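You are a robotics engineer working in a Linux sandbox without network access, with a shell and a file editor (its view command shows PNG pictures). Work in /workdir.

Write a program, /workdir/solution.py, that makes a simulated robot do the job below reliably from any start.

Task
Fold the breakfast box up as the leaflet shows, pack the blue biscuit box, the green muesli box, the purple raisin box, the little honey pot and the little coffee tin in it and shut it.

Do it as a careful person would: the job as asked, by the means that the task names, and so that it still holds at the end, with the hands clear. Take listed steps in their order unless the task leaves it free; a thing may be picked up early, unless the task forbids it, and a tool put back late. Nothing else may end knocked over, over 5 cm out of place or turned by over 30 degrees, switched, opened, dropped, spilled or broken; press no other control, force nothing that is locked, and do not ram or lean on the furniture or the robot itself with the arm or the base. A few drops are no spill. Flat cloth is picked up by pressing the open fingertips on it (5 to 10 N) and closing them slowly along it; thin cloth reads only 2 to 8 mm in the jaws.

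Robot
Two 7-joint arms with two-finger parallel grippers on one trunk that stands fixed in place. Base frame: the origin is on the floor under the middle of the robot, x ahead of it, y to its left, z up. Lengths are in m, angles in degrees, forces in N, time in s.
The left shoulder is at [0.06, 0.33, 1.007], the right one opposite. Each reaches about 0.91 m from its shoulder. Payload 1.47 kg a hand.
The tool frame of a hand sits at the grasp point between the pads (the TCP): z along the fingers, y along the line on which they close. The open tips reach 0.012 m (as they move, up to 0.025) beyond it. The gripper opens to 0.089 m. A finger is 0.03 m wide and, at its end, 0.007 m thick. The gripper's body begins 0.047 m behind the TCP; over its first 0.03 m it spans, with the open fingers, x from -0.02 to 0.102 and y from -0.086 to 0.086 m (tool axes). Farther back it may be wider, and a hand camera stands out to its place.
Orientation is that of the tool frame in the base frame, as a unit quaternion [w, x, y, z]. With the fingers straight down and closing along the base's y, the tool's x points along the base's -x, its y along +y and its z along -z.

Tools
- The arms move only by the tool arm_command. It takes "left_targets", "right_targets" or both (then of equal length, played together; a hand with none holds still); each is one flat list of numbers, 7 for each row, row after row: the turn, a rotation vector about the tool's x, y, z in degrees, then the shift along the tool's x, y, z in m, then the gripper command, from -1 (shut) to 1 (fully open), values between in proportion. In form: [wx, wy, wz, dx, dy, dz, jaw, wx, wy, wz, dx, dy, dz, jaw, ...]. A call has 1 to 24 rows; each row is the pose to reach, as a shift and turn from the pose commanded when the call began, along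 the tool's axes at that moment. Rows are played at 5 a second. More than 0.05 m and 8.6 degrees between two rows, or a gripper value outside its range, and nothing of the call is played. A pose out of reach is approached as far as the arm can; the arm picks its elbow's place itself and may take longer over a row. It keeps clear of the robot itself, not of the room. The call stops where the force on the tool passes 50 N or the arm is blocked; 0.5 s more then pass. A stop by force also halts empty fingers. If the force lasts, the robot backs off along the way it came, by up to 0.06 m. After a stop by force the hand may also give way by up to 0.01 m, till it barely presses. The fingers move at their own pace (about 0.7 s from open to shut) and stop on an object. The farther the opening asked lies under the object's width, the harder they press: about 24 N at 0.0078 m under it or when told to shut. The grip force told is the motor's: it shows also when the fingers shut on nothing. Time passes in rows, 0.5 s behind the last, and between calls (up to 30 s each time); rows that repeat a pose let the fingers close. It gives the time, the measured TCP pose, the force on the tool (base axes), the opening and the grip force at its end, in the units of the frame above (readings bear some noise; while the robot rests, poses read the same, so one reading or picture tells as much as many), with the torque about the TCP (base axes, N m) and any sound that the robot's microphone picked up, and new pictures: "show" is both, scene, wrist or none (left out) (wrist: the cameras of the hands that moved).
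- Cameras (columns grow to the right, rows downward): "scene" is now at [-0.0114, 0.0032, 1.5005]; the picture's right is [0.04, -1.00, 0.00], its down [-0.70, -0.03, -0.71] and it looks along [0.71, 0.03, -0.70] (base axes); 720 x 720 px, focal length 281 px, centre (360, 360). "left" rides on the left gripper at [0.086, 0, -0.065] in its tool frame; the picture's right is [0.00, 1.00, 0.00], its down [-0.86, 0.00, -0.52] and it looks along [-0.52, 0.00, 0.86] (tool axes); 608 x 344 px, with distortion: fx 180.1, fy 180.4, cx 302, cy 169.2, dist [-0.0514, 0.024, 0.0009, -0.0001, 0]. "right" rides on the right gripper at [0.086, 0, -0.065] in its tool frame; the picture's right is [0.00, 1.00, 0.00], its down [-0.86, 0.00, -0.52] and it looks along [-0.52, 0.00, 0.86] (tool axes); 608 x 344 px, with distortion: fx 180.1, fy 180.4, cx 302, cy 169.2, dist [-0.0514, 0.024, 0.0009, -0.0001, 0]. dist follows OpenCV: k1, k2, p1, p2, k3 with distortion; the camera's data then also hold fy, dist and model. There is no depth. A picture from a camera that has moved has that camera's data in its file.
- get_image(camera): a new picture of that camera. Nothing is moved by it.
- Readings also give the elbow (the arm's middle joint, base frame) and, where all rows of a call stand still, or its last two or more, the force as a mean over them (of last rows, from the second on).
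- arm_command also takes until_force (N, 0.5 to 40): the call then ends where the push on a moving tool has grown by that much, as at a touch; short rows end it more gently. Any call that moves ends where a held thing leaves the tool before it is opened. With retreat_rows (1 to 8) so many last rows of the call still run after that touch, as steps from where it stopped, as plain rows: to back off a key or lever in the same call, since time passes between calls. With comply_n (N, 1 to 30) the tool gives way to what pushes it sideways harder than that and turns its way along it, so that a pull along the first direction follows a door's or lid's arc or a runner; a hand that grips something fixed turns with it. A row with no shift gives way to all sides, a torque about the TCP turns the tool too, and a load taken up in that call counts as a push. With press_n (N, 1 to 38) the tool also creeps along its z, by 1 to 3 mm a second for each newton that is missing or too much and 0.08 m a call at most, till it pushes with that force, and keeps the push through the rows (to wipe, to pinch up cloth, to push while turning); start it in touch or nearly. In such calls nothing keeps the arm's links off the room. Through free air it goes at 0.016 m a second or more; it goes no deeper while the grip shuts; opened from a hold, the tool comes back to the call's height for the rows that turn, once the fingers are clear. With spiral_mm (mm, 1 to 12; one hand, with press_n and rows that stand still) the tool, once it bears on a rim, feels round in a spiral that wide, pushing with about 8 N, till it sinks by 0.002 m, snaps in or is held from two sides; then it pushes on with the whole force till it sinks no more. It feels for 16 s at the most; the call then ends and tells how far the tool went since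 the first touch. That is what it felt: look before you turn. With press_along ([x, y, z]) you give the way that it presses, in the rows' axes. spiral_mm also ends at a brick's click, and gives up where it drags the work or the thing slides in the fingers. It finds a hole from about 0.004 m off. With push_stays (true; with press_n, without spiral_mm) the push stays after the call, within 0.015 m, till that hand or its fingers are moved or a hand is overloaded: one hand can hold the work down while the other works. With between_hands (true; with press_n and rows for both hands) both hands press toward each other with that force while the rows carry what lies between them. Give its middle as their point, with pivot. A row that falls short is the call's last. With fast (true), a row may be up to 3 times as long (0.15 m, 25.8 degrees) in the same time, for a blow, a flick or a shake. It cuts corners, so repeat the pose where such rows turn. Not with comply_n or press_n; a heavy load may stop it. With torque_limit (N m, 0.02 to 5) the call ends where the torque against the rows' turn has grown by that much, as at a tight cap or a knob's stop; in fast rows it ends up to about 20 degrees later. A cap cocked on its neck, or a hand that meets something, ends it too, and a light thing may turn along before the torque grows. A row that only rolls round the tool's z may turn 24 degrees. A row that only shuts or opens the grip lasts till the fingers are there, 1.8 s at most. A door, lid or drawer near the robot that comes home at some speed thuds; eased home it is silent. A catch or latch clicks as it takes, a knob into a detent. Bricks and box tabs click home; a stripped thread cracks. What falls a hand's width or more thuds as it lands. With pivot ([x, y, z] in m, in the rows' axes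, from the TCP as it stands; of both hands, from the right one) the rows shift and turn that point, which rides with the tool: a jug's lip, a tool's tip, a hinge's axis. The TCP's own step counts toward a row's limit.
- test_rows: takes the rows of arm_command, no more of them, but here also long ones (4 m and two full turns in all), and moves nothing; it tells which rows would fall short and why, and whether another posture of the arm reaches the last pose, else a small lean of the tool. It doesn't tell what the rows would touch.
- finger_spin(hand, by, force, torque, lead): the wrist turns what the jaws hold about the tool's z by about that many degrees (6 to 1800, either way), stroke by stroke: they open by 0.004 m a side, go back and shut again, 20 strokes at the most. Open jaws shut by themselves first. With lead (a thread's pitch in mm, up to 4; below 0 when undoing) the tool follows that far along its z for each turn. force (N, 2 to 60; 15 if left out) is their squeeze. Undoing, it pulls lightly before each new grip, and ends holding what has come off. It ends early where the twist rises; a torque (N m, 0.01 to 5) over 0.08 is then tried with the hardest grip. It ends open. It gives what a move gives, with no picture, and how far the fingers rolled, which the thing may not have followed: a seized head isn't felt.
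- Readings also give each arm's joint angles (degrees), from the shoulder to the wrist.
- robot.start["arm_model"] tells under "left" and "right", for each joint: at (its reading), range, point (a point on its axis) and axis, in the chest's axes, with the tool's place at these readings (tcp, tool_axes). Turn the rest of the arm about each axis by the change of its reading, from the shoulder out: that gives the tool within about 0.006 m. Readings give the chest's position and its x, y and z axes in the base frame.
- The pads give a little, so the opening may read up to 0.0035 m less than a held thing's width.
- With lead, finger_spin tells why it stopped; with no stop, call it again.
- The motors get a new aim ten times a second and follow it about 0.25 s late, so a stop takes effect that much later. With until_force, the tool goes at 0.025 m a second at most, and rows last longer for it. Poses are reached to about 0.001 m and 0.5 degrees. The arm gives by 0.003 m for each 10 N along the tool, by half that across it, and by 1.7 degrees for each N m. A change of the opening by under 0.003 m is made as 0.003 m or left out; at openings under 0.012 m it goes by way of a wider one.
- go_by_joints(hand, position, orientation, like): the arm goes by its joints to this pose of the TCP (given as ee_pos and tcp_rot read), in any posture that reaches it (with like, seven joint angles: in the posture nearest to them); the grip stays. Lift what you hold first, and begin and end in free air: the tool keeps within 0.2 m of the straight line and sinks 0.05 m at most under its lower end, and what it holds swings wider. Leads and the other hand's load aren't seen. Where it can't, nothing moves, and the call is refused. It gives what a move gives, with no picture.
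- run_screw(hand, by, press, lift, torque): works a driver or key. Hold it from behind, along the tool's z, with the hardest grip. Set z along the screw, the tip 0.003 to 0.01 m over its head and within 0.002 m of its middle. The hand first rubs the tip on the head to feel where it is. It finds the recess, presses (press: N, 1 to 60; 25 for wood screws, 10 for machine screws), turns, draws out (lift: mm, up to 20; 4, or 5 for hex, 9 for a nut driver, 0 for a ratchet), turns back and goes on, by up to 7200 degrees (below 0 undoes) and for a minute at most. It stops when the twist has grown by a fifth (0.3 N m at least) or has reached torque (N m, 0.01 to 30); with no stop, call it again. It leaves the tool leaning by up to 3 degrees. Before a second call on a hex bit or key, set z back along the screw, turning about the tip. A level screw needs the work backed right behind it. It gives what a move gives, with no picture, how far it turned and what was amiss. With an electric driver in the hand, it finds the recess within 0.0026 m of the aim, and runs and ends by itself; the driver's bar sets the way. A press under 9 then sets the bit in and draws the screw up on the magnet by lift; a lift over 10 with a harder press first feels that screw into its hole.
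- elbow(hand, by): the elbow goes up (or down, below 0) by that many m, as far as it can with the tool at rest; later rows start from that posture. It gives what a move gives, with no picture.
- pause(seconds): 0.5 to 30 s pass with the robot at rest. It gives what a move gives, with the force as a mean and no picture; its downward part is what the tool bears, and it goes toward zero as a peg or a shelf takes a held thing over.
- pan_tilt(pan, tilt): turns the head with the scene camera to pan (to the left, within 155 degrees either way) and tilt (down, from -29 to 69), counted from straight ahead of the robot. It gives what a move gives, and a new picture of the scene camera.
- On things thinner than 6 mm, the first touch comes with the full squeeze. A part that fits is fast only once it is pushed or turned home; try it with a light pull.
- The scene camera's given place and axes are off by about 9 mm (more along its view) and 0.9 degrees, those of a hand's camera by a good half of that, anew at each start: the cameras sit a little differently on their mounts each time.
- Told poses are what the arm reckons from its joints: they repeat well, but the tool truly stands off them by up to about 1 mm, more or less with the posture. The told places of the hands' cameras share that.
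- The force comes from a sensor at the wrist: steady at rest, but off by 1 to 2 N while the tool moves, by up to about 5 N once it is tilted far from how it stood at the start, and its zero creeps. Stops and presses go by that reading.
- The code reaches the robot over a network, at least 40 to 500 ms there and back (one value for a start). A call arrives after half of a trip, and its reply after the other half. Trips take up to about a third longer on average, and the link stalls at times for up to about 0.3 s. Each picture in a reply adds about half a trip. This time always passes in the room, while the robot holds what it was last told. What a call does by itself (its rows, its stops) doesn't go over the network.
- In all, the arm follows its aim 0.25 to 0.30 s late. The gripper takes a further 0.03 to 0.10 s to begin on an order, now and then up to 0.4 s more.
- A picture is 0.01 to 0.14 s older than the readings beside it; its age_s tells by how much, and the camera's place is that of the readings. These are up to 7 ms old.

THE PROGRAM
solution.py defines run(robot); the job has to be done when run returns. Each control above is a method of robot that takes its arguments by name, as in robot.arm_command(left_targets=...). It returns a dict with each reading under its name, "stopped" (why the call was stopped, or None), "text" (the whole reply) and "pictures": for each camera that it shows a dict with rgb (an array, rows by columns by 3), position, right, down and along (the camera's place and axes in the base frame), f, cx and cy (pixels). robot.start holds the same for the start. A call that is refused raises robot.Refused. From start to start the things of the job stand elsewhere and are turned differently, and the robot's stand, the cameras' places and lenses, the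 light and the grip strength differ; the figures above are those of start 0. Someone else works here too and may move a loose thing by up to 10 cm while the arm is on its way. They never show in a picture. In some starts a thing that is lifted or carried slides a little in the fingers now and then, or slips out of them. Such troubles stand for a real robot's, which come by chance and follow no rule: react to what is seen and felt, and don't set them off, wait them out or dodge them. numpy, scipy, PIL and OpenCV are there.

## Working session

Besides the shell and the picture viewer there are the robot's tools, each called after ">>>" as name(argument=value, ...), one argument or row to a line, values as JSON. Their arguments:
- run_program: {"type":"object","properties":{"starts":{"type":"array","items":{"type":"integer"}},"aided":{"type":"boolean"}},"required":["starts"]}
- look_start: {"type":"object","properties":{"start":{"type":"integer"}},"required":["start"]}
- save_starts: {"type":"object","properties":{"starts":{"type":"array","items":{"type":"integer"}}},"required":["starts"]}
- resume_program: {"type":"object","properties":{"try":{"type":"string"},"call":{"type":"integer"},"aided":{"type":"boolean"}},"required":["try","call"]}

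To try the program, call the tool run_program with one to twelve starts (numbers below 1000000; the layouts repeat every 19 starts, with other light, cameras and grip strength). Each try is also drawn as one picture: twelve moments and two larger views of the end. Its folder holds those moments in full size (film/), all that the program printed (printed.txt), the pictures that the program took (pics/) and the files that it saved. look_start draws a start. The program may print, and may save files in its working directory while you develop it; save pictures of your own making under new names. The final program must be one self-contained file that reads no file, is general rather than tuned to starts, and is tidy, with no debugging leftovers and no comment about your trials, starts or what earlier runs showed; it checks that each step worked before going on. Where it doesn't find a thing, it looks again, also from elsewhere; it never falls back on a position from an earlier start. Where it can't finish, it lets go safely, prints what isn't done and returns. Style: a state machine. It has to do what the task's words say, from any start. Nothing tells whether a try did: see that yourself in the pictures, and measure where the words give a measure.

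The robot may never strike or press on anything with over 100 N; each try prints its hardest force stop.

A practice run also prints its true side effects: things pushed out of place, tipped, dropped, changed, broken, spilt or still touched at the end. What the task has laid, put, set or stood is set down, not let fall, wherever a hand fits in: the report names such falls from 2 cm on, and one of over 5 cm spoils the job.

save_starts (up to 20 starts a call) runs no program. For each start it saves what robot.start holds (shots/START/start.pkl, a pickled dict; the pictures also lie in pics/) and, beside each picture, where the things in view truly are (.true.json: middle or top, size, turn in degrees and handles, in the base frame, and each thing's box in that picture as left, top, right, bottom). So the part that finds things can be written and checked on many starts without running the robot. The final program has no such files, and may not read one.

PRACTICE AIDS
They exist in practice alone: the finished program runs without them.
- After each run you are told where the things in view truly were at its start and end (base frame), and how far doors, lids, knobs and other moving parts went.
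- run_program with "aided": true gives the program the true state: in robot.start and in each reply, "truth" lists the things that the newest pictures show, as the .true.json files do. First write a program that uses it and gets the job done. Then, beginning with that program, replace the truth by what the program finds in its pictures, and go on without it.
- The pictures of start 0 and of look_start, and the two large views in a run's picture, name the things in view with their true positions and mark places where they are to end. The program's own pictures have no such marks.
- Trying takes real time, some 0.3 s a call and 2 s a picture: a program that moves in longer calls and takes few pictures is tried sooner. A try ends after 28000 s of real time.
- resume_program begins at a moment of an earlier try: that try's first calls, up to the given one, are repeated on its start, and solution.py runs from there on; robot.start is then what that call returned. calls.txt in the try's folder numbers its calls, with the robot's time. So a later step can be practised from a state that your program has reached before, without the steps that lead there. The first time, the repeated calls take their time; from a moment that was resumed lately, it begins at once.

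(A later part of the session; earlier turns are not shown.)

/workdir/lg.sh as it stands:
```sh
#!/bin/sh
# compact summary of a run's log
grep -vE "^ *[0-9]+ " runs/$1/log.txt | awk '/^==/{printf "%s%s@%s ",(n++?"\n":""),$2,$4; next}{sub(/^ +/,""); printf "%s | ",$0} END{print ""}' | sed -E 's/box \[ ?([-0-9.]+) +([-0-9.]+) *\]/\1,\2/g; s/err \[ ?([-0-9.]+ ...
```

```bash
cd /workdir; cat src/b_vision.py
```

```text
# ---------------------------------------------------------------- the box and the things

CARD = 0.0026
HALF_LENGTH = 0.1015
HALF_DEPTH = 0.0666
EAR_HINGE = 0.0631
SIDE_NAME = {1: 'right', -1: 'left'}


class Panel:
    """A convex piece of the blank. Its outline (mm, lying flat) begins with its crease."""

    def __init__(self, parent, outline):
        self.parent = parent
        corners = np.column_stack([np.array(outline) / 1000, np.zeros(len(outline))])
        sides = np.roll(corners, -1, axis=0) - corners
        lengths = np.linalg.norm(sides, axis=1)
        self.normals = np.cross(sides / lengths[:, None], UP)
        self.normals *= np.sign(self.normals[0] @ (corners[0] - corners.mean(axis=0)))
        self.offsets = (self.normals * corners).sum(axis=1)
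        self.corners = corners
        self.crease_axis = np.cross(UP, self.normals[0])
        counts = np.maximum(1, (lengths / 0.007).astype(int))
        self.side = np.repeat(np.arange(len(corners)), counts)
        shares = np.concatenate([(np.arange(count) + 0.5) / count for count in counts])
        self.rim = corners[self.side] + sides[self.side] * shares[:, None]


def cut_blank():
    def across(*half):
        return [(-half[0][0], half[0][1]), *half, *[(-x, y) for x, y in half[:0:-1]]]

    panels = {
        'base': Panel(None, across((101.5, -66.6), (101.5, 66.6))),
        'front wall': Panel('base', across((101.5, -66.6), (101.5, -116.7))),
        'wall top': Panel('front wall', across((101.5, -116.7), (101.5, -123.6))),
        'inner wall': Panel('wall top', across((99, -123.6), (95.5, -171))),
        'back wall': Panel('base', across((101.5, 66.6), (101.5, 116.5))),
        'lid': Panel('back wall', across((96.5, 116.5), (96.5, 239.5))),
        'flap': Panel('lid', across((92, 239.5), (81, 281))),
    }
    for sign, side in SIDE_NAME.items():
        for name, parent, outline in (
                ('side', 'base', [(101.5, -63.1), (101.5, 63.1), (152, 63.1), (152, -63.1)]),
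                ('front ear', side + ' side', [(104, -63.1), (150, -63.1), (150, -107), (139, -123.5), (104, -123.5)]),
                ('back ear', side + ' side', [(104, 63.1), (150, 63.1), (150, 102), (139, 121), (104, 121)]),
                ('wing', 'lid', [(96.5, 234), (96.5, 122.5), (104, 124), (113, 131), (122, 141),
                                 (130, 153), (139, 169), (139, 218)])):
            panels[f'{side} {name}'] = Panel(parent, [(sign * x, y) for x, y in outline])
    return panels


PANELS = cut_blank()
FLAT = dict.fromkeys(PANELS, 0.0)


def fold_up(angles):
    """For each panel the turn and shift that take it from the flat blank to the box frame."""
    placed = {None: (np.eye(3), UP * CARD / 2)}
    for name, panel in PANELS.items():
        axes, shift = placed[panel.parent]
        fold = turn(panel.crease_axis * angles[name])
        placed[name] = (axes @ fold, shift + axes @ (panel.corners[0] - fold @ panel.corners[0]))
    del placed[None]
    return placed


def panel_corners(angles):
    return [PANELS[name].corners @ axes.T + shift for name, (axes, shift) in fold_up(angles).items()]


def first_hit(placed, eye, points):
    """The share of the way from the eye to each point at which the first panel is met."""
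    first = np.full(len(points), np.inf)
    for name, (axes, shift) in placed.items():
        start, rays = (eye - shift) @ axes, (points - eye) @ axes
        share = -start[2] / np.where(np.abs(rays[:, 2]) < 1e-9, 1e-9, rays[:, 2])
        spots = start + rays * share[:, None]
        inside = (spots @ PANELS[name].normals.T <= PANELS[name].offsets).all(axis=1) & (share > 0)
        first = np.where(inside, np.minimum(first, share), first)
    return first


Rim = namedtuple('Rim', 'points outward')


def visible_rim(placed, eye):
    """The points on the panels' edges that the eye sees; where it sees the cut, they lie in its middle."""
    points, outward = [], []
    for panel, (axes, shift) in zip(PANELS.values(), placed.values()):
        rim, normals = panel.rim @ axes.T + shift, panel.normals[panel.side] @ axes.T
        across = np.cross(np.cross(axes[:, 2], normals), rim - eye)
        across /= np.linalg.norm(across, axis=1, keepdims=True)
        cut_hidden = ((eye - rim) * normals).sum(axis=1, keepdims=True) < 0
        points.append(rim + cut_hidden * axes[:, 2] * CARD / 2 * np.sign((eye - shift) @ axes[:, 2]))
        outward.append(across * np.sign((across * normals).sum(axis=1, keepdims=True)))
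    rim = Rim(np.vstack(points), np.vstack(outward))
    seen = first_hit(placed, eye, rim.points) > 1 - 0.005 / np.linalg.norm(rim.points - eye, axis=1)
    return Rim(*(part[seen] for part in rim))


Thing = namedtuple('Thing', 'name colour length width height round slot')

THINGS = (
    Thing('blue biscuit box', 'blue', 0.070, 0.040, 0.020, False, (-0.043, 0.026)),
    Thing('green muesli box', 'green', 0.060, 0.040, 0.020, False, (0.047, 0.026)),
    Thing('purple raisin box', 'purple', 0.050, 0.035, 0.018, False, (0.0, -0.024)),
    Thing('little honey pot', 'gold', 0.036, 0.036, 0.020, True, (0.062, -0.024)),
    Thing('little coffee tin', 'red', 0.038, 0.038, 0.020, True, (-0.062, -0.024)),
)
LABEL_RADIUS = 0.015


# ---------------------------------------------------------------- seeing

def sample(image, pixels):
    pixels = pixels.astype(np.float32)
    return cv2.remap(image, pixels[..., 0], pixels[..., 1], cv2.INTER_LINEAR)


def disc(radius):
    return cv2.getStructuringElement(cv2.MORPH_ELLIPSE, (2 * int(round(radius)) + 1,) * 2)


class Grid:
    """Square cells on a level plane; rows run along x and columns along y."""

    def __init__(self, low, high, cell):
        self.low, self.cell = np.array(low[:2], float), cell
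        self.shape = tuple(np.round((np.array(high[:2]) - self.low) / cell).astype(int) + 1)

    def points(self, z):
        cells = np.moveaxis(np.indices(self.shape), 0, -1)
        return np.concatenate([self.low + cells * self.cell, np.full((*self.shape, 1), z)], axis=-1)

    def index(self, points):
        return (np.asarray(points)[..., :2] - self.low) / self.cell

    def look_up(self, image, points):
        cells = np.clip(np.round(self.index(points)).astype(int), 0, np.array(self.shape) - 1)
        return image[cells[..., 0], cells[..., 1]]

    def paint(self, polygons):
        image = np.zeros(self.shape, np.uint8)
        for polygon in polygons:
            cv2.fillConvexPoly(image, np.round(self.index(polygon)[:, ::-1] * 16).astype(np.int32), 1, shift=4)
        return image


class Camera:
    """What is learnt of a camera: its colour cast, and how it sits off its told place (a turn and a shift)."""

    def __init__(self, name):
        self.name = name
        self.on_hand = name in SIDEWAYS
        self.mount = np.zeros(6)
        self.mount_doubt = np.repeat((0.5, 0.005) if self.on_hand else (0.9, 0.009), 3)
        self.table_colours = []

    def table_colour(self, rgb):
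        """The colour of the dark grey table top in this camera's pictures, this one included."""
        coarse = cv2.blur(rgb, (5, 5))[::4, ::4].reshape(-1, 3)
        grey = coarse[np.ptp(coarse, axis=1) <= 0.3 * coarse.mean(axis=1)]
        level = grey.mean(axis=1)
        self.table_colours.append(np.median(grey[level <= np.percentile(level, 50 if self.on_hand else 15)], axis=0))
        colours = np.maximum(self.table_colours, 1)
        levels = colours.mean(axis=1, keepdims=True)
        return np.median(colours / levels, axis=0) * np.median(levels)


class View:
    """A picture, balanced so that the table is grey. Of a hand's picture only the part above the fingers counts."""

    def __init__(self, camera, picture):
        self.camera = camera
        self.position = np.array(picture['position'], float)
        self.axes = np.column_stack([picture[key] for key in ('right', 'down', 'along')])
        self.focal = np.array([picture['f'], picture.get('fy', picture['f'])])
        self.centre = np.array([picture['cx'], picture['cy']])
        self.distortion = picture.get('dist', (0, 0, 0, 0, 0))
        rgb = picture['rgb'].astype(np.float32)
        if camera.on_hand:
            rgb = rgb[:int(self.centre[1] + 0.19 * self.focal[1])]
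        self.size = np.array(rgb.shape[1::-1])
        table = camera.table_colour(rgb)
        self.tone = table.mean()
        self.rgb = (rgb * self.tone / table).astype(np.float32)
        self.warmth = self.rgb[..., 0] - self.rgb[..., 2]
        self.card = 2.0 * is_card(self.rgb) - 1
        dy, dx = np.gradient(np.log(self.rgb[..., 0] + 0.2 * self.tone))
        near_card = cv2.dilate(self.card, disc(2)) > 0
        self.slopes = cv2.GaussianBlur(np.dstack([dx * dx, dx * dy, dy * dy]) * near_card[..., None], (0, 0), 0.8)

    def eye(self):
        return self.position + self.axes @ self.camera.mount[3:]

    def project(self, points, mount=None):
        mount = self.camera.mount if mount is None else mount
        seen = (points - self.position - self.axes @ mount[3:]) @ self.axes @ turn(mount[:3])
        depth = np.maximum(seen[..., 2], 0.3 * np.linalg.norm(seen, axis=-1))
        x, y = seen[..., 0] / depth, seen[..., 1] / depth
        k1, k2, p1, p2, k3 = self.distortion
        r = x * x + y * y
        gain = 1 + r * (k1 + r * (k2 + r * k3))
        bent = np.stack([x * gain + 2 * p1 * x * y + p2 * (r + 2 * x * x),
                         y * gain + p1 * (r + 2 * y * y) + 2 * p2 * x * y], axis=-1)
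        return self.centre + self.focal * bent

    def shows(self, pixels, margin=0):
        return ((pixels > margin) & (pixels < self.size - 1 - margin)).all(axis=-1)

    def from_above(self, grid, z):
        """The picture as a map of the plane at height z, black where it shows nothing."""
        pixels = self.project(grid.points(z))
        return sample(self.rgb, pixels) * self.shows(pixels)[..., None]

    def edge_lines(self, box, rim):
        """For each rim point its pixel, the way across the edge, and the pixels that a metre takes up that way."""
        pixels = self.project(box.world(rim.points))
        normals = (self.project(box.world(rim.points + 0.001 * rim.outward)) - pixels) / 0.001
        scale = np.linalg.norm(normals, axis=1)
        return pixels, normals / scale[:, None], scale


def is_card(rgb):
    red, green, blue = np.moveaxis(cv2.blur(rgb, (3, 3)), -1, 0)
    return (red - blue > 0.13 * (red + blue) + 2) & (green > 0.55 * red) & (green > blue) & (green < red)


def search_box(view, grid, table, angles, guess=None):
    """The box's frame, to about a cell and two degrees, from anywhere in the view."""
    card = is_card(view.from_above(grid, table)).astype(np.float32)
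    window = Grid((-0.35, -0.35), (0.35, 0.35), grid.cell)
    eye = view.eye() - (guess.origin if guess else [0.55, 0, table])
    corners = panel_corners(angles)
    best = (-np.inf, None)
    for yaw in np.arange(-180, 180, 3):
        turned = [points @ turn(yaw * UP).T for points in corners]
        shape = window.paint([eye + (p - eye) * eye[2] / (eye[2] - p[:, 2:]) for p in turned])
        pattern = 2 * shape.astype(np.float32) - cv2.dilate(shape, disc(0.025 / grid.cell))
        match = cv2.filter2D(card, -1, pattern, borderType=cv2.BORDER_CONSTANT) / shape.sum()
        cell = np.unravel_index(match.argmax(), match.shape)
        if match[cell] > best[0]:
            best = (match[cell], Frame(*(grid.low + np.array(cell) * grid.cell), table, yaw))
    return best[1] if best[0] > 0.5 else None


Outline = namedtuple('Outline', 'points pixels normals weight')


def find_outline(view, box, angles, span):
    """Where the picture shows the box's outline, within `span` of where it is expected."""
    placed = fold_up(angles)
    eye = box.local(view.eye())
    rim = visible_rim(placed, eye)
    keep = np.isinf(first_hit(placed, eye, rim.points + 0.004 * rim.outward))
    keep &= view.shows(view.project(box.world(rim.points)), 5)
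    rim = Rim(*(part[keep] for part in rim))
    if len(rim.points) < 10:
        return None
    offsets = np.arange(-24, 24.1, 0.5)
    pixels, normals, scale = view.edge_lines(box, rim)
    lines, along = pixels[:, None] + offsets[:, None] * normals[:, None], normals[:, None, ::-1] * [1, -1]
    profiles = np.mean([sample(view.warmth, lines + step * along) for step in (-1.5, 0, 1.5)], axis=0)
    drop = -np.gradient(cv2.GaussianBlur(profiles, (0, 0), sigmaX=1.6, sigmaY=0.01), axis=1)
    near = np.abs(offsets) <= np.clip(span * scale, 2, 22)[:, None]
    peak = np.where(near, drop, -np.inf).argmax(axis=1)
    before, top, after = (drop[np.arange(len(peak)), peak + k] for k in (-1, 0, 1))
    found = (top > 0.25 * np.percentile(top, 80)) & (top > 1.2) & (top >= np.maximum(before, after))
    fraction = (before - after) / np.minimum(2 * (before - 2 * top + after), -1e-6)
    pixels = pixels + normals * (offsets[peak] + 0.5 * fraction)[:, None]
    weight = np.interp(rim.points[:, 2], [CARD, 0.01, 0.055, 0.08], [1.0, 0.5, 0.5, 0.15])
    return Outline(rim.points[found], pixels[found], normals[found] * weight[found, None], weight.sum())


BOX_DOUBT = (0.05, 0.05, 20)
POSE_DOUBT = (0.0015, 0.0015, 0.25)


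def soften(misses, scale):
    """Lets misses well above the scale count for little."""
    return np.sign(misses) * scale * np.sqrt(np.log1p((misses / scale) ** 2))


def fit_box(views, box, angles, spans=(0.012, 0.005, 0.003), cameras=()):
    """Lays the model's outline on the pictures, ever more closely; also corrects the mounts of `cameras`.

    Each picture may see the box a little aside, as an arm does not stand quite where it is told to be.
    Gives the box's frame and the least share of the outline that a picture bears out.
    """
    doubt = np.concatenate([BOX_DOUBT] + [POSE_DOUBT] * len(views) + [camera.mount_doubt for camera in cameras])

    def unpack(values):
        shifts, mounts = np.split(values * doubt, [3 + 3 * len(views)])
        shift, *asides = shifts.reshape(-1, 3)
        return [box.moved(*(shift + aside)) for aside in asides], dict(zip(cameras, mounts.reshape(-1, 6)))

    def misses(values):
        frames, mounts = unpack(values)
        return [((view.project(frame.world(edge.points), mounts.get(view.camera)) - edge.pixels) * edge.normals).sum(1)
                for view, frame, edge in zip(views, frames, edges)]

    values = np.zeros(len(doubt))
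    for span in spans:
        edges = [find_outline(view, frame, angles, span) for view, frame in zip(views, unpack(values)[0])]
        if not all(edges):
            return box, 0.0
        values = least_squares(lambda v: np.concatenate([soften(np.concatenate(misses(v)), 150 * span), 0.7 * v]),
                               values).x
        for camera, mount in unpack(values)[1].items():
            camera.mount = mount
    shares = [np.linalg.norm(edge.normals[np.abs(miss) < 1.2], axis=1).sum() / edge.weight
              for edge, miss in zip(edges, misses(values))]
    return box.moved(*(values * doubt)[:3]), min(shares)


def agreement(view, box, angles):
    """A score for these angles: edges where the panels should have them, and card within the outline."""
    rim = visible_rim(fold_up(angles), box.local(view.eye()))
    pixels, normals, _ = view.edge_lines(box, rim)
    (xx, xy, yy), (x, y) = sample(view.slopes, pixels[None])[0].T, normals.T
    steepness = np.sqrt(np.maximum(xx * x * x + 2 * xy * x * y + yy * y * y, 0))
    crowding = np.exp(-cdist(pixels, pixels, 'sqeuclidean') / 12).sum(axis=1)
    edges = ((np.tanh(steepness / 0.15) - 0.3) * view.shows(pixels, 2) / crowding).sum()
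    shape = np.zeros(view.card.shape, np.uint8)
    for corners in panel_corners(angles):
        cv2.fillConvexPoly(shape, np.round(view.project(box.world(corners)) * 16).astype(np.int32), 1, shift=4)
    return edges + 0.02 * (view.card * shape).sum()


def fit_angles(view, box, before, likely):
    """The angles of all creases, after work that should have taken some of them from `before` to `likely`."""
    def score(trial):
        return agreement(view, box, trial) + sum(abs(trial[name] - likely[name]) < 10 for name in likely)

    angles = max(({**before, **{name: before[name] + share * (goal - before[name]) for name, goal in likely.items()}}
                  for share in np.linspace(0, 1, 11)), key=score)
    if 'lid' in likely:
        angles = max([angles] + [{**angles, 'back wall': wall, 'lid': lid, 'flap': flap} for wall, lid, flap in product(
            range(32, 90, 7), range(12, 80, 7), (55, 85))], key=score)
    for name in likely:
        angles = max(({**angles, name: angle} for angle in np.arange(0, likely[name] + 30, 3)), key=score)
        angles = max(({**angles, name: angles[name] + step} for step in (-2, -1, 0, 1, 2)), key=score)
    return {name: float(angle) if angle > 7 else 0.0 for name, angle in angles.items()}


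class Table:
    """The table's height and front edge, where it is bare, and how far each spot is from anything tall."""

    grid = Grid((0.2, -0.8), (1.1, 0.8), 0.004)
    THICKNESS = 0.03

    def __init__(self, view, height):
        self.height = height
        points, rgb = self.grid.points(height), view.from_above(self.grid, height)
        red, _, blue = np.moveaxis(rgb, -1, 0)
        middle = np.abs(points[0, :, 1]) < 0.45
        warmth = np.percentile(((red - blue) / (red + blue + 1))[:, middle], 30, axis=1)
        fall = np.convolve(warmth, [-1] * 5 + [1] * 5, 'valid')[:int(0.35 / self.grid.cell)]
        floor_ends = self.grid.low[0] + (fall.argmax() + 4.5) * self.grid.cell
        self.front = floor_ends + (floor_ends - view.eye()[0]) * self.THICKNESS / (view.eye()[2] - height)
        on_top = points[..., 0] > self.front
        tone = np.percentile(blue[on_top & middle], 35)
        self.bare = on_top & (blue < 1.7 * tone)
        white = ((blue > 2.0 * tone) & on_top & ~is_card(rgb)).astype(np.uint8)
        low = np.ones(self.grid.shape, np.uint8)
        for outline in cv2.findContours(white, cv2.RETR_EXTERNAL, cv2.CHAIN_APPROX_SIMPLE)[0]:
            if cv2.contourArea(outline) * self.grid.cell ** 2 > 0.015:
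                cv2.fillConvexPoly(low, cv2.convexHull(outline), 0)
        self.free = cv2.distanceTransform(low, cv2.DIST_L2, 5) * self.grid.cell

    def clearance(self, balls):
        """How far the balls keep from the leaflet and the walls."""
        return (self.grid.look_up(self.free, balls) - balls[:, 3]).min()


def colour_signal(rgb, thing, cell):
    """An image in which the thing's top stands out: a pot or tin by its white label, a box by its colour.

    Glare pales a colour, so a bluish tint counts for more where it is bright.
    """
    red, green, blue = np.moveaxis(rgb, -1, 0)
    if thing.round:
        white = np.minimum(np.maximum(2 * blue - red, 0), np.minimum(red, green))
        label = cv2.morphologyEx(white, cv2.MORPH_CLOSE, disc(0.003 / cell))
        return cv2.morphologyEx(label, cv2.MORPH_TOPHAT, disc(0.022 / cell))
    tint = {'blue': np.minimum(blue - red, 2 * (blue - green)) / 2, 'purple': np.minimum(red, blue) - green,
            'green': green - np.maximum(red, blue)}[thing.colour]
    tint = np.maximum(cv2.blur(tint, (3, 3)), 0)
    if thing.colour != 'green':
        tint *= np.interp(green, [2.2, 3.4], [1, 4])
    return cv2.morphologyEx(tint, cv2.MORPH_CLOSE, disc(0.012 / cell))


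def top_pattern(thing, yaw, cell, ring):
    """Weights that take the mean over the thing's top less the mean over a ring around it.

    Of a round thing's ring only the sector toward `yaw` counts, if that is given.
    """
    half = int((np.hypot(thing.length, thing.width) / 2 + ring + 0.001) / cell)
    x, y = (np.indices((2 * half + 1,) * 2) - half) * cell
    along, across = x * cosd(yaw or 0) + y * sind(yaw or 0), y * cosd(yaw or 0) - x * sind(yaw or 0)
    if thing.round:
        beyond = np.hypot(x, y) - LABEL_RADIUS
    else:
        beyond = np.maximum(np.abs(along) - thing.length / 2, np.abs(across) - thing.width / 2)
    top = np.clip(0.5 - beyond / cell, 0, 1)
    around = np.clip(0.5 - (beyond - ring) / cell, 0, 1) - top
    if thing.round and yaw is not None:
        around *= along > 2 * np.abs(across)
    return (top / top.sum() - around / around.sum()).astype(np.float32)


def find_thing(view, thing, grid, floor, allowed=True):
    """The frame of a thing that lies on the level `floor`, or None."""
    rgb = view.from_above(grid, floor + thing.height) / view.tone
    signal = colour_signal(rgb, thing, grid.cell)
    allowed = allowed & cv2.erode(rgb.any(axis=-1).astype(np.uint8), disc((thing.length / 2 + 0.004) / grid.cell),
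                                  borderValue=0).astype(bool)

    def matches(yaws, ring):
        return np.array([cv2.filter2D(signal, -1, top_pattern(thing, yaw, grid.cell, ring)) for yaw in yaws])

    def best_of(yaws, ring):
        contrasts = matches(yaws, ring) * allowed
        which, *cell = np.unravel_index(contrasts.argmax(), contrasts.shape)
        return yaws[which], tuple(cell), contrasts.max()

    if thing.round:
        red, green, blue = np.moveaxis(cv2.blur(rgb, (3, 3)), -1, 0)
        redness = cv2.dilate(np.minimum(red - 2 * green + blue, red - 2 * blue + green), disc(0.026 / grid.cell))
        cream = cv2.GaussianBlur(green - blue, (0, 0), 0.006 / grid.cell) > 0.02
        closed = matches(range(0, 360, 45), 0.005).min(axis=0) > 0.5
        allowed = allowed & cream & closed & ((redness > 0.25) == (thing.colour == 'red'))
    yaw, cell, contrast = best_of([None], 0.005) if thing.round else best_of(np.arange(0, 180, 12), 0.02)
    if contrast < (0.8 if thing.round else 0.11):
        return None
    if not thing.round:
        allowed = allowed & (np.linalg.norm(np.moveaxis(np.indices(grid.shape), 0, -1) - cell, axis=-1)
                             < 0.008 / grid.cell)
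        yaw, cell, _ = best_of(yaw + np.arange(-10, 10.1, 1), 0.005)
    return Frame(*(grid.low + np.array(cell) * grid.cell), floor, yaw or 0.0)
```

```bash
cd /workdir; cat dev/harness.py; cat dev/kin.py; cat dev/vw.py; cat dry.sh dry2.sh; ls dev v runs | head -150; ./lg.sh 047_start141; ./lg.sh 047_start139
```

```text
import sys,pickle,time,traceback,numpy as np,glob,os
import main as M
from spy import Spy,SH
STATES=('sides','ears','front_wall','lid_edges','back_wall','packing','shutting')
NAME={'flap':'lid flap','right wing':'right lid wing','left wing':'left lid wing'}
class Stop(Exception): pass
def go(robot,resume=None,truth=False,stop=None,patch=None):
    """resume=(try, call)"""
    spy=Spy(robot,resume[1] if resume else 0); snaps={}; Job=M.Job; first=None
    job=Job(spy); spy.job=job
    if resume:
        snaps={k:v for k,v in pickle.load(open(f'/workdir/runs/{resume[0]}/snaps.pkl','rb')).items() if k<=resume[1]}
        first,d,a,sp=pickle.loads(snaps[resume[1]]); job.__dict__.update(d); job.arms.__dict__.update(a); spy.truth={**sp,**spy.truth}
        job.places={next(t for t in M.THINGS if t.name==k.name):v for k,v in job.places.items()}; job.packed={t for t in M.THINGS if t.name in [k.name for k in job.packed]}
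    M.Job=lambda r:job
    def wrap(name):
        f=getattr(M,name)
        def g(job):
            if name==stop: raise Stop
            if spy.n not in snaps:
                a={k:v for k,v in job.arms.__dict__.items() if k!='robot'}; a['readings']={k:v for k,v in a['readings'].items() if k!='pictures'}
                snaps[spy.n]=pickle.dumps((name,{k:v for k,v in job.__dict__.items() if k not in('robot','arms')},a,spy.truth)); pickle.dump(snaps,open('snaps.pkl','wb'))
                print(f'== {name} at {spy.n} t={job.arms.readings["clock"]:.0f} real={time.time()-spy.t0:.0f} cpu={time.process_time():.0f}')
            return f(job)
        g.__name__=name; setattr(M,name,g)
    for n in STATES: wrap(n)
    if first:
        def survey(job): return getattr(M,first)
        M.survey=survey
    lab=Job.look_at_box
    def look_at_box(self):
        before=(self.box,dict(self.angles),dict(self.expected),self.locked); v=lab(self); t=spy.truth.get('breakfast box')
        pickle.dump((before,self.box,self.angles,self.cameras,self.table.height),open(f'look_{spy.n:03d}.pkl','wb'))
        e=f' err {np.round((self.box.origin[:2]-t["centre"][:2])*1000,1)} {M.wrap(self.box.yaw-t["yaw"]):.1f}' if t else ''
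        ta={n:spy.truth.get('breakfast box '+NAME.get(n,n),{}).get('now') for n in M.PANELS}
        e+=''.join(f' {SH[NAME.get(n,n)]}={self.angles[n]:.0f}/{a:.0f}' for n,a in ta.items() if a is not None and (n in before[2] or abs(a-self.angles[n])>4))
        print(f'   box {np.round(self.box.origin[:2],3)} {self.box.yaw:.1f}{e}'); return v
    ft=Job.feel_table
    def feel_table(self):
        h=ft(self); print(f'   table {h:.4f}'); return h
    Job.feel_table=feel_table
    Job.look_at_box=look_at_box
    if patch: patch(job)
    try: M.run(spy)
    except Stop: print('stopped')
    except Exception: print(traceback.format_exc())
    print(f'end t={job.arms.readings["clock"]:.0f} real={time.time()-spy.t0:.0f} cpu={time.process_time():.0f}')

def first_look(job):
    def work(job,*a,**k):
        spy=job.robot
        for th in M.THINGS:
            t=spy.truth.get(th.name); p=job.places.get(th)
            print('  ',th.colour,'MISSING' if not p else 'no truth' if not t else f'{np.round((p.origin[:2]-t["centre"][:2])*1000)} {0 if th.round else M.wrap(p.yaw-t["yaw"],180):.0f}')
        pickle.dump((job.table,job.box,job.places,job.cameras),open('first.pkl','wb')); raise Stop
    type(job).work=work
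def one_lid(job):
    job.tries['lid']=4
def spoil(*kinds):
    def patch(job):
        sp=M.shutting_plan
        def plan(box,angles):
            k=(kinds+('',)*9)[job.tries['lid']]
            M.HORN_WIDTH,M.HORN_INSIDE=(0.025,-0.038) if k=='jam' else (0.036,-0.029)
            p=sp(box,angles)
            if k=='open': p=p[:-6]+[M.stroke('right',[M.shifted(p[-7].paths['right'][-1],-0.07*box.axes[:,1])],0.01),M.stroke('left',[M.shifted(p[-7].paths['left'][-1],box.axes[:,1]*0.14+M.UP*0.05)],0.01)]
            if k=='outside': p=p[:-6]+[M.stroke('right',[M.shifted(p[-7].paths['right'][-1],-0.014*box.axes[:,1])],0.01),M.stroke('left',p[-5].paths['left'],0.005),M.stroke('right',[M.shifted(p[-7].paths['right'][-1],-0.07*box.axes[:,1])],0.01)]+p[-2:]
            return p
        M.shutting_plan=plan
    return patch
import numpy as np
from scipy.spatial.transform import Rotation as Rot
def q2R(q): return Rot.from_quat([q[1],q[2],q[3],q[0]]).as_matrix()
def R2q(R):
    x,y,z,w=Rot.from_matrix(R).as_quat(); return [float(w),float(x),float(y),float(z)]
def unit(v): v=np.asarray(v,float); return v/np.linalg.norm(v)
def frame(z,x):
    z=unit(z); x=np.asarray(x,float); x=unit(x-z*(x@z)); return np.c_[x,np.cross(z,x),z]
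def rot(axis,deg):
    x,y,z=axis; a=np.radians(deg); K=np.array([[0,-z,y],[z,0,-x],[-y,x,0.]])
    return np.eye(3)+np.sin(a)*K+(1-np.cos(a))*K@K
class Kin:
    def __init__(s,start,h):
        m=start['arm_model'][h]; c=np.array(start['chest position']); A=np.array(start['chest axes']).T
        s.at=np.array(m['at']); s.lo,s.hi=np.array(m['range']).T
        s.pt=np.array(m['point'])@A.T+c; s.ax=np.array([unit(A@a) for a in m['axis']])
        s.tcp=A@m['tcp']+c; T=A@np.array(m['tool_axes']).T; s.R=frame(T[:,2],T[:,0]); s.h=h
    def fk(s,q):
        R=np.eye(3); t=np.zeros(3); P=[];A=[]
        for i in range(7):
            P.append(R@s.pt[i]+t); A.append(R@s.ax[i])
            Ri=rot(s.ax[i],q[i]-s.at[i]); t=t+R@(s.pt[i]-Ri@s.pt[i]); R=R@Ri
        return R@s.tcp+t,R@s.R,np.array(P),np.array(A)
    def ik(s,p,R,q0,pref=None,w=None,n=80):
        q=np.array(q0,float)
        for it in range(n):
            pp,RR,P,A=s.fk(q)
            e=np.r_[p-pp,0.3*Rot.from_matrix(R@RR.T).as_rotvec()]
            J=np.vstack([np.cross(A,pp-P).T,0.3*A.T])
            Ji=J.T@np.linalg.inv(J@J.T+1e-4*np.eye(6))
            dq=np.degrees(Ji@e)
            if pref is not None and it<n-15:
                nv=np.linalg.svd(J)[2][-1]
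                dq+=0.3*nv*(nv@(w*(pref-q)))/max(nv@(w*nv),0.2)
            m=np.abs(dq).max()
            q=np.clip(q+dq*min(1,15/max(m,1e-9)),s.lo+3,s.hi-3)
            if m<0.02: break
        pp,RR,P,A=s.fk(q)
        return q,np.linalg.norm(np.r_[p-pp,0.3*Rot.from_matrix(R@RR.T).as_rotvec()])
import pickle,cv2,glob,numpy as np
def loadview(f):
    cam,p,png,truth,seen,fr=pickle.load(open(f,'rb')); p=dict(p); p['rgb']=cv2.imdecode(png,1); return cam,p,truth,seen,fr
def sheet(ims,k=1,cols=3):
    ims=[cv2.resize(np.ascontiguousarray(i[:,:,::-1]),None,fx=k,fy=k,interpolation=cv2.INTER_AREA if k<1 else cv2.INTER_CUBIC) for i in ims]
    W=max(i.shape[1] for i in ims); H=max(i.shape[0] for i in ims)
    ims=[cv2.copyMakeBorder(i,0,H-i.shape[0],0,W-i.shape[1],0) for i in ims]
    while len(ims)%cols: ims.append(ims[0]*0)
    cv2.imwrite('/workdir/v/a.png',np.vstack([np.hstack(ims[i:i+cols]) for i in range(0,len(ims),cols)]))

NAME={'flap':'lid flap','right wing':'right lid wing','left wing':'left lid wing'}
def looks(pattern):
    import main as M
    for f in sorted(glob.glob(f'/workdir/runs/{pattern}/look_*.pkl')):
        before,box,angles,mounts,h=pickle.load(open(f,'rb'))
        vf=glob.glob(f.replace('look_','view_').replace('.pkl','_*.pkl'))
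        if not vf: continue
        cam,p,T,seen,fr=loadview(vf[0]); t=T['breakfast box']
        ta={n:(T.get('breakfast box '+NAME.get(n,n),{}).get('now',0.) if n!='base' else 0.) for n in M.PANELS}
        yield dict(file=f,view=M.View(mounts[cam],p),before=before,box=box,angles=angles,tbox=M.Frame(*t['centre'][:2],0.74,t['yaw']),tangles=ta,T=T,tilt=t['tilt'])
def overlay(view,box,angles,k=3,crop=True,gain=1.0):
    import main as M
    placed=M.fold_up(angles); rim=M.visible_rim(placed,box.local(view.eye()))
    px=view.project(box.world(rim.points)); im=np.clip(view.rgb*gain,0,255).astype(np.uint8)
    im=cv2.resize(im,None,fx=k,fy=k,interpolation=cv2.INTER_CUBIC)
    for p in px: cv2.circle(im,tuple(np.round((p+0.5)*k-0.5).astype(int)),1,(0,255,0),-1)
    lo=np.maximum(px.min(0)-12,0).astype(int)*k; hi=(px.max(0)+12).astype(int)*k
    return im[lo[1]:hi[1],lo[0]:hi[0]] if crop else im
def snap(run,call):
    import main as M
    first,d,a,sp=pickle.loads(pickle.load(open(f'/workdir/runs/{run}/snaps.pkl','rb'))[call])
    job=M.Job.__new__(M.Job); job.__dict__.update(d); job.arms=M.Arms.__new__(M.Arms); job.arms.__dict__.update(a)
    job.places={next(t for t in M.THINGS if t.name==k.name):v for k,v in job.places.items()}
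    return job,sp
#!/bin/sh
export OMP_NUM_THREADS=1; ./build.sh
(timeout 550 python3 dev/dry.py 0 1 2 3 4 5 6 7 8 > v/d1.txt 2>&1 &  timeout 550 python3 dev/dry.py 9 10 11 12 13 14 15 16 17 18 > v/d2.txt 2>&1; wait); cat v/d1.txt v/d2.txt | sed -E 's/\[ *([-0-9.]+) +([-0-9.]+) *\]/\1,\2/g; s/0\././g; s/ \| / /g; s/ #(ears|front_wall|back_wall|done)//g; s/pack //g' | cut -c1-420
#!/bin/sh
export OMP_NUM_THREADS=1; ./build.sh
(timeout 570 python3 dev/dry2.py $1 > v/d1.txt & timeout 570 python3 dev/dry2.py $2 > v/d2.txt; wait); cat v/d1.txt v/d2.txt | sed -E 's/\[ *([-0-9.]+) +([-0-9.]+) *\]/\1,\2/g; s/0\././g; s/ \| / /g; s/ #(ears|front_wall|back_wall|done)//g; s/pack //g' | cut -c1-700
dev:
base0.py
bot.py
cam.py
cams.pkl
data.pkl
dry.py
dry2.py
ed.py
fitc.py
geo.py
harness.py
kin.py
lay.py
main.py
mksnap.py
mont.py
patches.pkl
prim.py
scan.py
spy.py
t1.py
t2.py
t3.py
t_a.py
t_cal.py
t_cal2.py
t_d.py
t_ds.py
t_ev.py
t_gap.py
t_gap2.py
t_low.py
t_o.py
t_st.py
t_tab.py
t_th.py
t_v.py
t_x.py
tabs.pkl
view.py
vw.py

runs:
002_start11
003_start9
004_start9
005_start9
006_start9
007_start9
008_start9
009_start9
010_start9
011_start11
012_start9
013_start9
014_start9
015_start9
016_start9
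017_start9
018_start9
019_start9
020_start9
021_start9
022_start9
023_start9
024_start9
025_start9
026_start9
027_start9
028_start9
029_start9
030_start9
031_start9
032_start10
032_start11
032_start28
032_start47
032_start6
032_start9
033_start0
033_start10
033_start13
033_start18
033_start5
033_start7
034_start9
035_start19
035_start26
035_start32
035_start37
036_start38
036_start39
036_start40
036_start41
036_start42
036_start43
036_start44
036_start45
036_start46
036_start48
036_start49
036_start50
037_start52
037_start53
037_start54
037_start55
038_start56
038_start57
038_start64
038_start70
039_start115
039_start116
039_start119
039_start124
040_start124
041_start124
042_start124
043_start124
044_start124
045_start124
046_start124
047_start136
047_start137
047_start139
047_start141

v:
a.png
b.png
d1.txt
d2.txt
main_038.py
main_039.py
main_047.py
mont0.png
mont1.png
src_047
table 0.7412 | sides@28 0.571,-0.026 -63.0 e(1.,0.9) 0.0 | 
sides@48 0.571,-0.026 -62.9 e(1.2,1.2) 0.1 rS=81/80 | 
sides@66 0.572,-0.027 -62.9 e(1.2,0.5) 0.1 lS=80/80 | 
ears@73 
ears@81 0.572,-0.027 -62.9 e(0.9,0.8) 0.1 | 
ears@94 0.572,-0.027 -63.0 e(0.7,1.) 0.0 | 
ears@103 0.509,-0.1 0.4 e(0.1,0.7) 0.4 | 
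ears@123 0.509,-0.101 0.4 e(-0.6,-0.) 0.4 rfE=82/83 lfE=86/85 | 
ears@146 0.509,-0.101 0.3 e(0.1,0.2) 0.3 rbE=85/88 lS=79/75 lbE=89/90 | 
front_wall@152 
front_wall@183 0.508,-0.1 -0.0 e(-0.3,0.7) -0.0 FW=89/89 WT=87/90 IW=90/89 rS=89/89 rfE=97/90 lS=90/90 lfE=99/90 | 
lid_edges@188 
lid_edges@201 0.509,-0.103 0.4 e(-0.2,-0.1) 0.4 FL=41/45 | 
lid_edges@223 0.51,-0.103 0.8 e(-0.1,-0.9) -0.2 rW=89/90 | 
lid_edges@235 0.57,-0.16 0.3 e(0.4,-0.3) 0.3 | 
lid_edges@258 0.57,-0.161 0.0 e(-0.3,-0.3) 0.0 lW=87/89 | 
back_wall@264 
back_wall@277 0.571,-0.162 -0.0 e(-0.1,-1.3) -0.0 BW=43/43 | 
packing@283 
packing@292 0.572,-0.162 -0.1 e(0.7,-1.2) -0.1 | 
packing@306 0.572,-0.162 -0.1 e(0.8,-1.2) -0.1 | 
packing@315 0.512,-0.038 -75.1 e(0.6,-0.3) -0.1 | 
packing@331 0.512,-0.038 -75.2 e(-0.1,-0.5) -0.2 | 
packing@345 0.512,-0.039 -75.2 e(-0.3,-0.6) -0.2 | 
packing@358 0.512,-0.038 -75.2 e(-0.,-0.2) -0.2 | 
shutting@360 
shutting@365 0.51,-0.101 -0.1 e(0.9,-0.4) -0.1 | 
shutting@388 0.51,-0.104 -0.6 e(1.1,-1.2) 0.4 BW=87/89 LID=92/91 FL=50/89 rbE=85/90 | The box is folded, packed and shut. | end t=1097 real=3252 cpu=65 | 
table 0.7391 | sides@29 0.58,-0.097 -83.6 e(1.2,0.4) 0.4 | 
sides@48 0.58,-0.095 -83.9 e(0.8,0.5) 0.1 rS=83/81 | 
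sides@63 0.58,-0.096 -83.9 e(0.7,0.5) 0.1 | 
sides@83 0.581,-0.096 -84.0 e(0.8,1.2) 0.0 lS=80/80 | 
ears@89 
ears@97 0.581,-0.096 -84.0 e(0.9,1.4) -0.0 | 
ears@112 0.581,-0.096 -84.0 e(0.7,1.4) 0.0 | 
ears@123 0.563,-0.099 0.1 e(0.2,0.2) 0.1 | 
ears@144 0.564,-0.099 0.2 e(0.7,0.2) 0.2 rfE=84/84 lfE=86/85 | 
ears@156 0.546,-0.037 -0.4 e(0.8,2.9) -0.4 | 
ears@183 0.546,-0.037 -0.1 e(1.5,2.9) -0.1 rbE=90/90 lbE=89/88 | 
front_wall@189 
front_wall@221 0.55,-0.037 0.1 e(2.3,2.9) 0.1 FW=84/89 WT=101/90 IW=81/89 rS=90/89 rfE=87/90 lS=88/90 lfE=87/90 | 
lid_edges@227 
lid_edges@240 0.549,-0.041 0.1 e(0.7,-0.1) 0.1 FL=42/43 | 
lid_edges@269 0.549,-0.041 0.6 e(0.3,0.4) -0.4 rW=89/90 | 
lid_edges@283 0.624,-0.161 -0.2 e(0.4,-0.) -0.2 | 
lid_edges@304 0.624,-0.161 -0.5 e(0.7,-0.5) -0.5 lW=89/91 | 
back_wall@311 
back_wall@325 0.624,-0.163 -1.0 e(0.4,-0.5) -0.0 BW=43/44 | 
packing@331 
packing@339 0.625,-0.162 -1.1 e(0.8,-0.4) -0.1 | 
packing@352 0.625,-0.162 -1.0 e(1.,-0.2) 0.0 | 
packing@361 0.564,-0.04 -75.3 e(-1.,-1.1) -0.3 | 
packing@377 0.564,-0.04 -75.3 e(-0.6,-1.1) -0.3 | 
packing@390 0.565,-0.04 -75.4 e(-0.5,-1.4) -0.4 | 
packing@404 0.564,-0.04 -75.4 e(-0.8,-1.3) -0.4 | 
shutting@406 
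shutting@411 0.565,-0.099 0.0 e(2.,0.1) 0.0 | 
shutting@433 0.567,-0.1 -0.2 e(1.8,1.8) -0.2 BW=87/87 LID=92/92 FL=49/88 | The box is folded, packed and shut. | end t=1270 real=3574 cpu=73 | 
```

```bash
cd /workdir; cat dev/ed.py; cat dev/spy.py | head -80; cat dev/dry.py | head -80; cat sl.sh sh.sh
```

```text
def edit(p,*pairs):
    p='/workdir/'+p; s=open(p).read()
    for a,b in pairs:
        assert s.count(a)==1,(p,a,s.count(a)); s=s.replace(a,b)
    open(p,'w').write(s)
def between(p,a,b,new):
    p='/workdir/'+p; s=open(p).read(); assert s.count(a)==1,(a,s.count(a)); i=s.index(a); j=s.index(b,i+1) if b else len(s)
    open(p,'w').write(s[:i]+new+s[j:])
"""development wrapper: logs every call, keeps truth beside pictures, saves job states for resuming"""
import sys,pickle,json,numpy as np,traceback,time
from scipy.spatial.transform import Rotation as Rot
np.set_printoptions(suppress=True,precision=4,linewidth=200)
SH={'right side':'rS','left side':'lS','right front ear':'rfE','left front ear':'lfE','right back ear':'rbE','left back ear':'lbE','front wall':'FW','wall top':'WT','inner wall':'IW','back wall':'BW','lid':'LID','lid flap':'FL','left lid wing':'lW','right lid wing':'rW'}
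class Spy:
    def __init__(s,robot,n=0):
        s._r=robot; s.start=robot.start; s.Refused=robot.Refused; s.n=n; s.job=None; s.ang={}; s.pb=None; s.truth={}; s.items={}
        s.log=open('log.txt','w',buffering=1); sys.stdout=s.log; s.np=0; s.t0=time.time()
        s._truth(robot.start)
    def _truth(s,r):
        for t in r.get('truth',[]): s.truth[t['name']]=t
    def __getattr__(s,name):
        if name.startswith('__'): raise AttributeError(name)
        f=getattr(s._r,name)
        def call(**kw):
            r=f(**kw); s.n+=1; s._truth(r); s._log(name,kw,r); return r
        return call
    def _log(s,name,kw,r):
        import main as M
        fr=[f.name for f in traceback.extract_stack() if 'main.py' in f.filename and f.name not in ('run','command','play','move','move_both','note','<listcomp>','perform','picture','<genexpr>')]
        out=f'{s.n:3d} '+'>'.join(fr[-2:])
        box=getattr(s.job,'box',None) or M.Frame(0,0,0.74,0)
        f=lambda v,k=1:','.join(f'{x:.{k}f}' for x in v)
        hs=[h for h in ('left','right') if h+'_targets' in kw or kw.get('hand')==h or name=='pause']
        for h in hs:
            w,x,y,z=r[h+'_tcp_rot']; R=Rot.from_quat([x,y,z,w]).as_matrix(); wd=r[h+'_grip_width']
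            tip=np.array(r[h+'_ee_pos'])+R[:,2]*M.tip_length(wd); q=r[h+'_joint angles']
            out+=f' {h[0]}({f(box.local(tip)*1000,0)}) F({f(box.axes.T@r[h+"_contact_force"],0)}) w{wd*1000:.0f}'.replace('-0,','0,').replace('-0)','0)')
            if abs(q[6])>160: out+=f' j7={q[6]:.0f}'
            if name=='elbow': out+=f' ELBOW {s.job.arms.elbow_lean(h):.0f}'
        T={t['name']:t for t in r.get('truth',[])}
        if 'breakfast box' in T:
            t=T['breakfast box']; d=box.local(t['centre'])*1000; dy=(t['yaw']-box.yaw+180)%360-180
            v=np.r_[d,dy,t['tilt']]
            if s.pb is None or np.abs(v-s.pb).max()>1.2: out+=f' box({f(d,0)};{dy:.0f},{t["tilt"]})'; s.pb=v
        for k,t in sorted(T.items()):
            if 'moves' in t:
                k=SH[k[14:]]
                if abs(t['now']-s.ang.get(k,0))>1.5: out+=f' {k}={t["now"]:.0f}'; s.ang[k]=t['now']
            elif 'breakfast' not in k:
                c=np.array(t['centre']); o=s.items.get(k)
                if o is None: s.items[k]=c
                elif np.linalg.norm(c-o)>0.0025: out+=f' {k.split()[-2]}({f(box.local(c)*1000,0)};{(t["yaw"]-box.yaw+180)%360-180:.0f},{t.get("tilt")})'; s.items[k]=c
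        known=('clock','left_','right_','chest','head pan','left joints allow','right joints allow','stops so far')
        extra=[l for l in r['text'].split('\n') if l and not l.startswith(known) and name!='get_image']
        extra=[l.replace('the force on the tool changed by as much as was asked; the commanded pose now lies on the row\'s line, as far along as the tool got','touch').replace('; the commanded pose is now the measured one','') for l in extra]
        if extra: out+='  ## '+' / '.join(extra)[:220]
        for cam,p in r.get('pictures',{}).items():
            out+=f' pic:{cam}'
            if s.truth: pickle.dump((cam,{k:v for k,v in p.items() if k!='rgb'},__import__('cv2').imencode('.png',p['rgb'])[1],dict(s.truth),list(T),fr),open(f'view_{s.n:03d}_{cam}.pkl','wb'))
        print(out)
"""kinematic dry run of the state machine on the saved layouts"""
import sys,time,json,pickle,traceback; sys.path.insert(0,'/workdir/dev'); sys.dont_write_bytecode=True
import numpy as np, main as M
np.set_printoptions(suppress=True,precision=3)
def truth(n):
    T={}
    for c in ('left','right','scene'):
        T.update({t['name']:t for t in json.load(open(f'/workdir/shots/{n}/pics/000_{c}.true.json'))['things']})
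    return T
class R:
    class Refused(Exception): pass
def dry(n,verbose=True,jitter=0,seed=0,hook=None,front=0,moved=0):
    rng=np.random.default_rng(seed)
    st=pickle.load(open(f'/workdir/shots/{n}/start.pkl','rb')); T=truth(n); r=R(); r.start=st
    job=M.Job(r); v=M.View(job.cameras['scene'],st['pictures']['scene']); job.table=pickle.load(open('/workdir/dev/tabs.pkl','rb'))[n]
    job.table.front+=front
    t=T['breakfast box']; job.box=M.Frame(*t['centre'][:2],0.74,t['yaw'])
    real={th:M.Frame(*T[th.name]['centre'][:2],0.74,T[th.name]['yaw']) for th in M.THINGS}
    inbox={}; log=[]; rows=[0]
    arms=job.arms
    for h in M.SIDEWAYS: arms.aim[h]=M.Arms.home(h)
    def play(rr):
        rows[0]+=max(map(len,rr.values()))
        for h,p in rr.items():
            if p: arms.aim[h]=p[-1]
    arms.play=play; arms.measured=lambda h:arms.aim[h]; arms.elbow_lean=lambda h:0; arms.pause=lambda s:None
    arms.feel=lambda h,g,f:(play({h:[g]}),False)[1]; arms.bear=lambda h,p,f,s:arms.move(h,p)
    def perform(plan):
        job.seen=False
        for m in plan:
            (h,ps),*_=m.paths.items()
            if m.kind=='travel': arms.travel(h,ps[0],job.level())
            elif m.kind=='together': arms.move_both(m.paths['left'],m.paths['right'],m.step)
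            else: arms.move(h,ps,m.step)
    job.perform=perform
    def look():
        if job.seen: return
        job.angles.update(job.expected); job.expected={}; arms.clicks=1
        if jitter: job.box=job.box.moved(*rng.normal(0,jitter,2),rng.normal(0,jitter*300))
        if moved and rng.random()<moved and len(inbox)<5:
            th=[t for t in M.THINGS if t not in inbox][rng.integers(5-len(inbox))]
            for _ in range(20):
                a=rng.uniform(0,360); p=real[th].moved(*(rng.uniform(0.03,0.1)*M.heading(a))[:2],rng.uniform(-30,30))
                if p.origin[0]>job.table.front+0.04 and abs(p.origin[1])<0.56 and p.origin[0]<0.86 and job.table.clearance(M.thing_balls(th,p))>0.03 and all(np.linalg.norm(p.origin-q.origin)>0.07 for t,q in real.items() if t!=th and t not in inbox) and M.gap_between(M.thing_balls(th,p),M.box_balls(job.box,job.angles))>0.01 and not (np.abs(job.box.local(p.origin)[:2]-[0,0.05])<(0.16,0.24)).all():
                    real[th]=p; log.append(f'(moved {th.colour} {p.origin[:2]})'); break
        job.places=dict(real); job.packed=set(inbox)
        for th in inbox: job.places[th]=M.slot_of(th,job.box)
        job.seen=True
        if hook: hook(job,real,inbox,log)
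    job.look=look; job.picture=lambda c:None
    M.find_thing=lambda view,th,*a:real[th]
    carry=job.carry
    def carry2(th,plan):
        (h,(op,)),=plan[4].paths.items(); (h,(tk,)),=plan[1].paths.items(); p=job.places[th]
        g=M.tip_of(op); dy=M.split_attitude(op.axes)[0]-M.split_attitude(tk.axes)[0]
        real[th]=M.Frame(g[0],g[1],0.74,p.yaw+dy)
        if job.locked and (np.abs(job.box.local(g)[:2])<(0.1,0.06)).all(): inbox[th]=1; log.append(f'pack {th.colour}/{h[0]}')
        else: log.append(f'park {th.colour}/{h[0]} {p.origin[:2]}->{g[:2]}')
        carry(th,plan)
    job.carry=carry2
    bb=job.bring_box
    def bb2(*a):
        b=job.box; r=bb(*a)
        if job.box is not b: log.append(f'box {job.box.origin[:2]} {M.wrap(job.box.yaw):.0f}')
        return r
    job.bring_box=bb2
    state=M.sides; t0=time.process_time(); ok=False; troubles=0; worst=0
    log.append(f'front {job.table.front:.3f} box {job.box.origin[:2]} {job.box.yaw:.0f}')
    for i in range(150):
        t1=time.process_time()
        try: s=state(job)
        except M.Trouble as e:
            log.append(f'TROUBLE {state.__name__}: {e}'); troubles+=1; job.seen=False
            if troubles>3: break
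            continue
        except Exception: log.append(traceback.format_exc()); break
        worst=max(worst,time.process_time()-t1)
        if s is not state: log.append('#'+(s.__name__ if s else 'done'))
        state=s
        if not state: ok=True; break
#!/bin/sh
r=$1; shift
while [ $# -gt 0 ]; do awk -v a=$1 -v b=$2 '$1+0>=a && $1+0<=b' runs/$r/log.txt | grep -v "go_home" | grep -v pic: | grep -v ELBOW | sed -E 's/ [a-z_]+>/ /' | cut -c1-170; echo; shift; shift; done
#!/bin/sh
grep -vE "go_home|view_of_box|pic:" $(ls -d runs/* | tail -1)/log.txt | sed -E 's/ (biscuit|muesli|coffee|honey|raisin)\([^)]*\)//g; s/shutting>work //' | cut -c1-200
```

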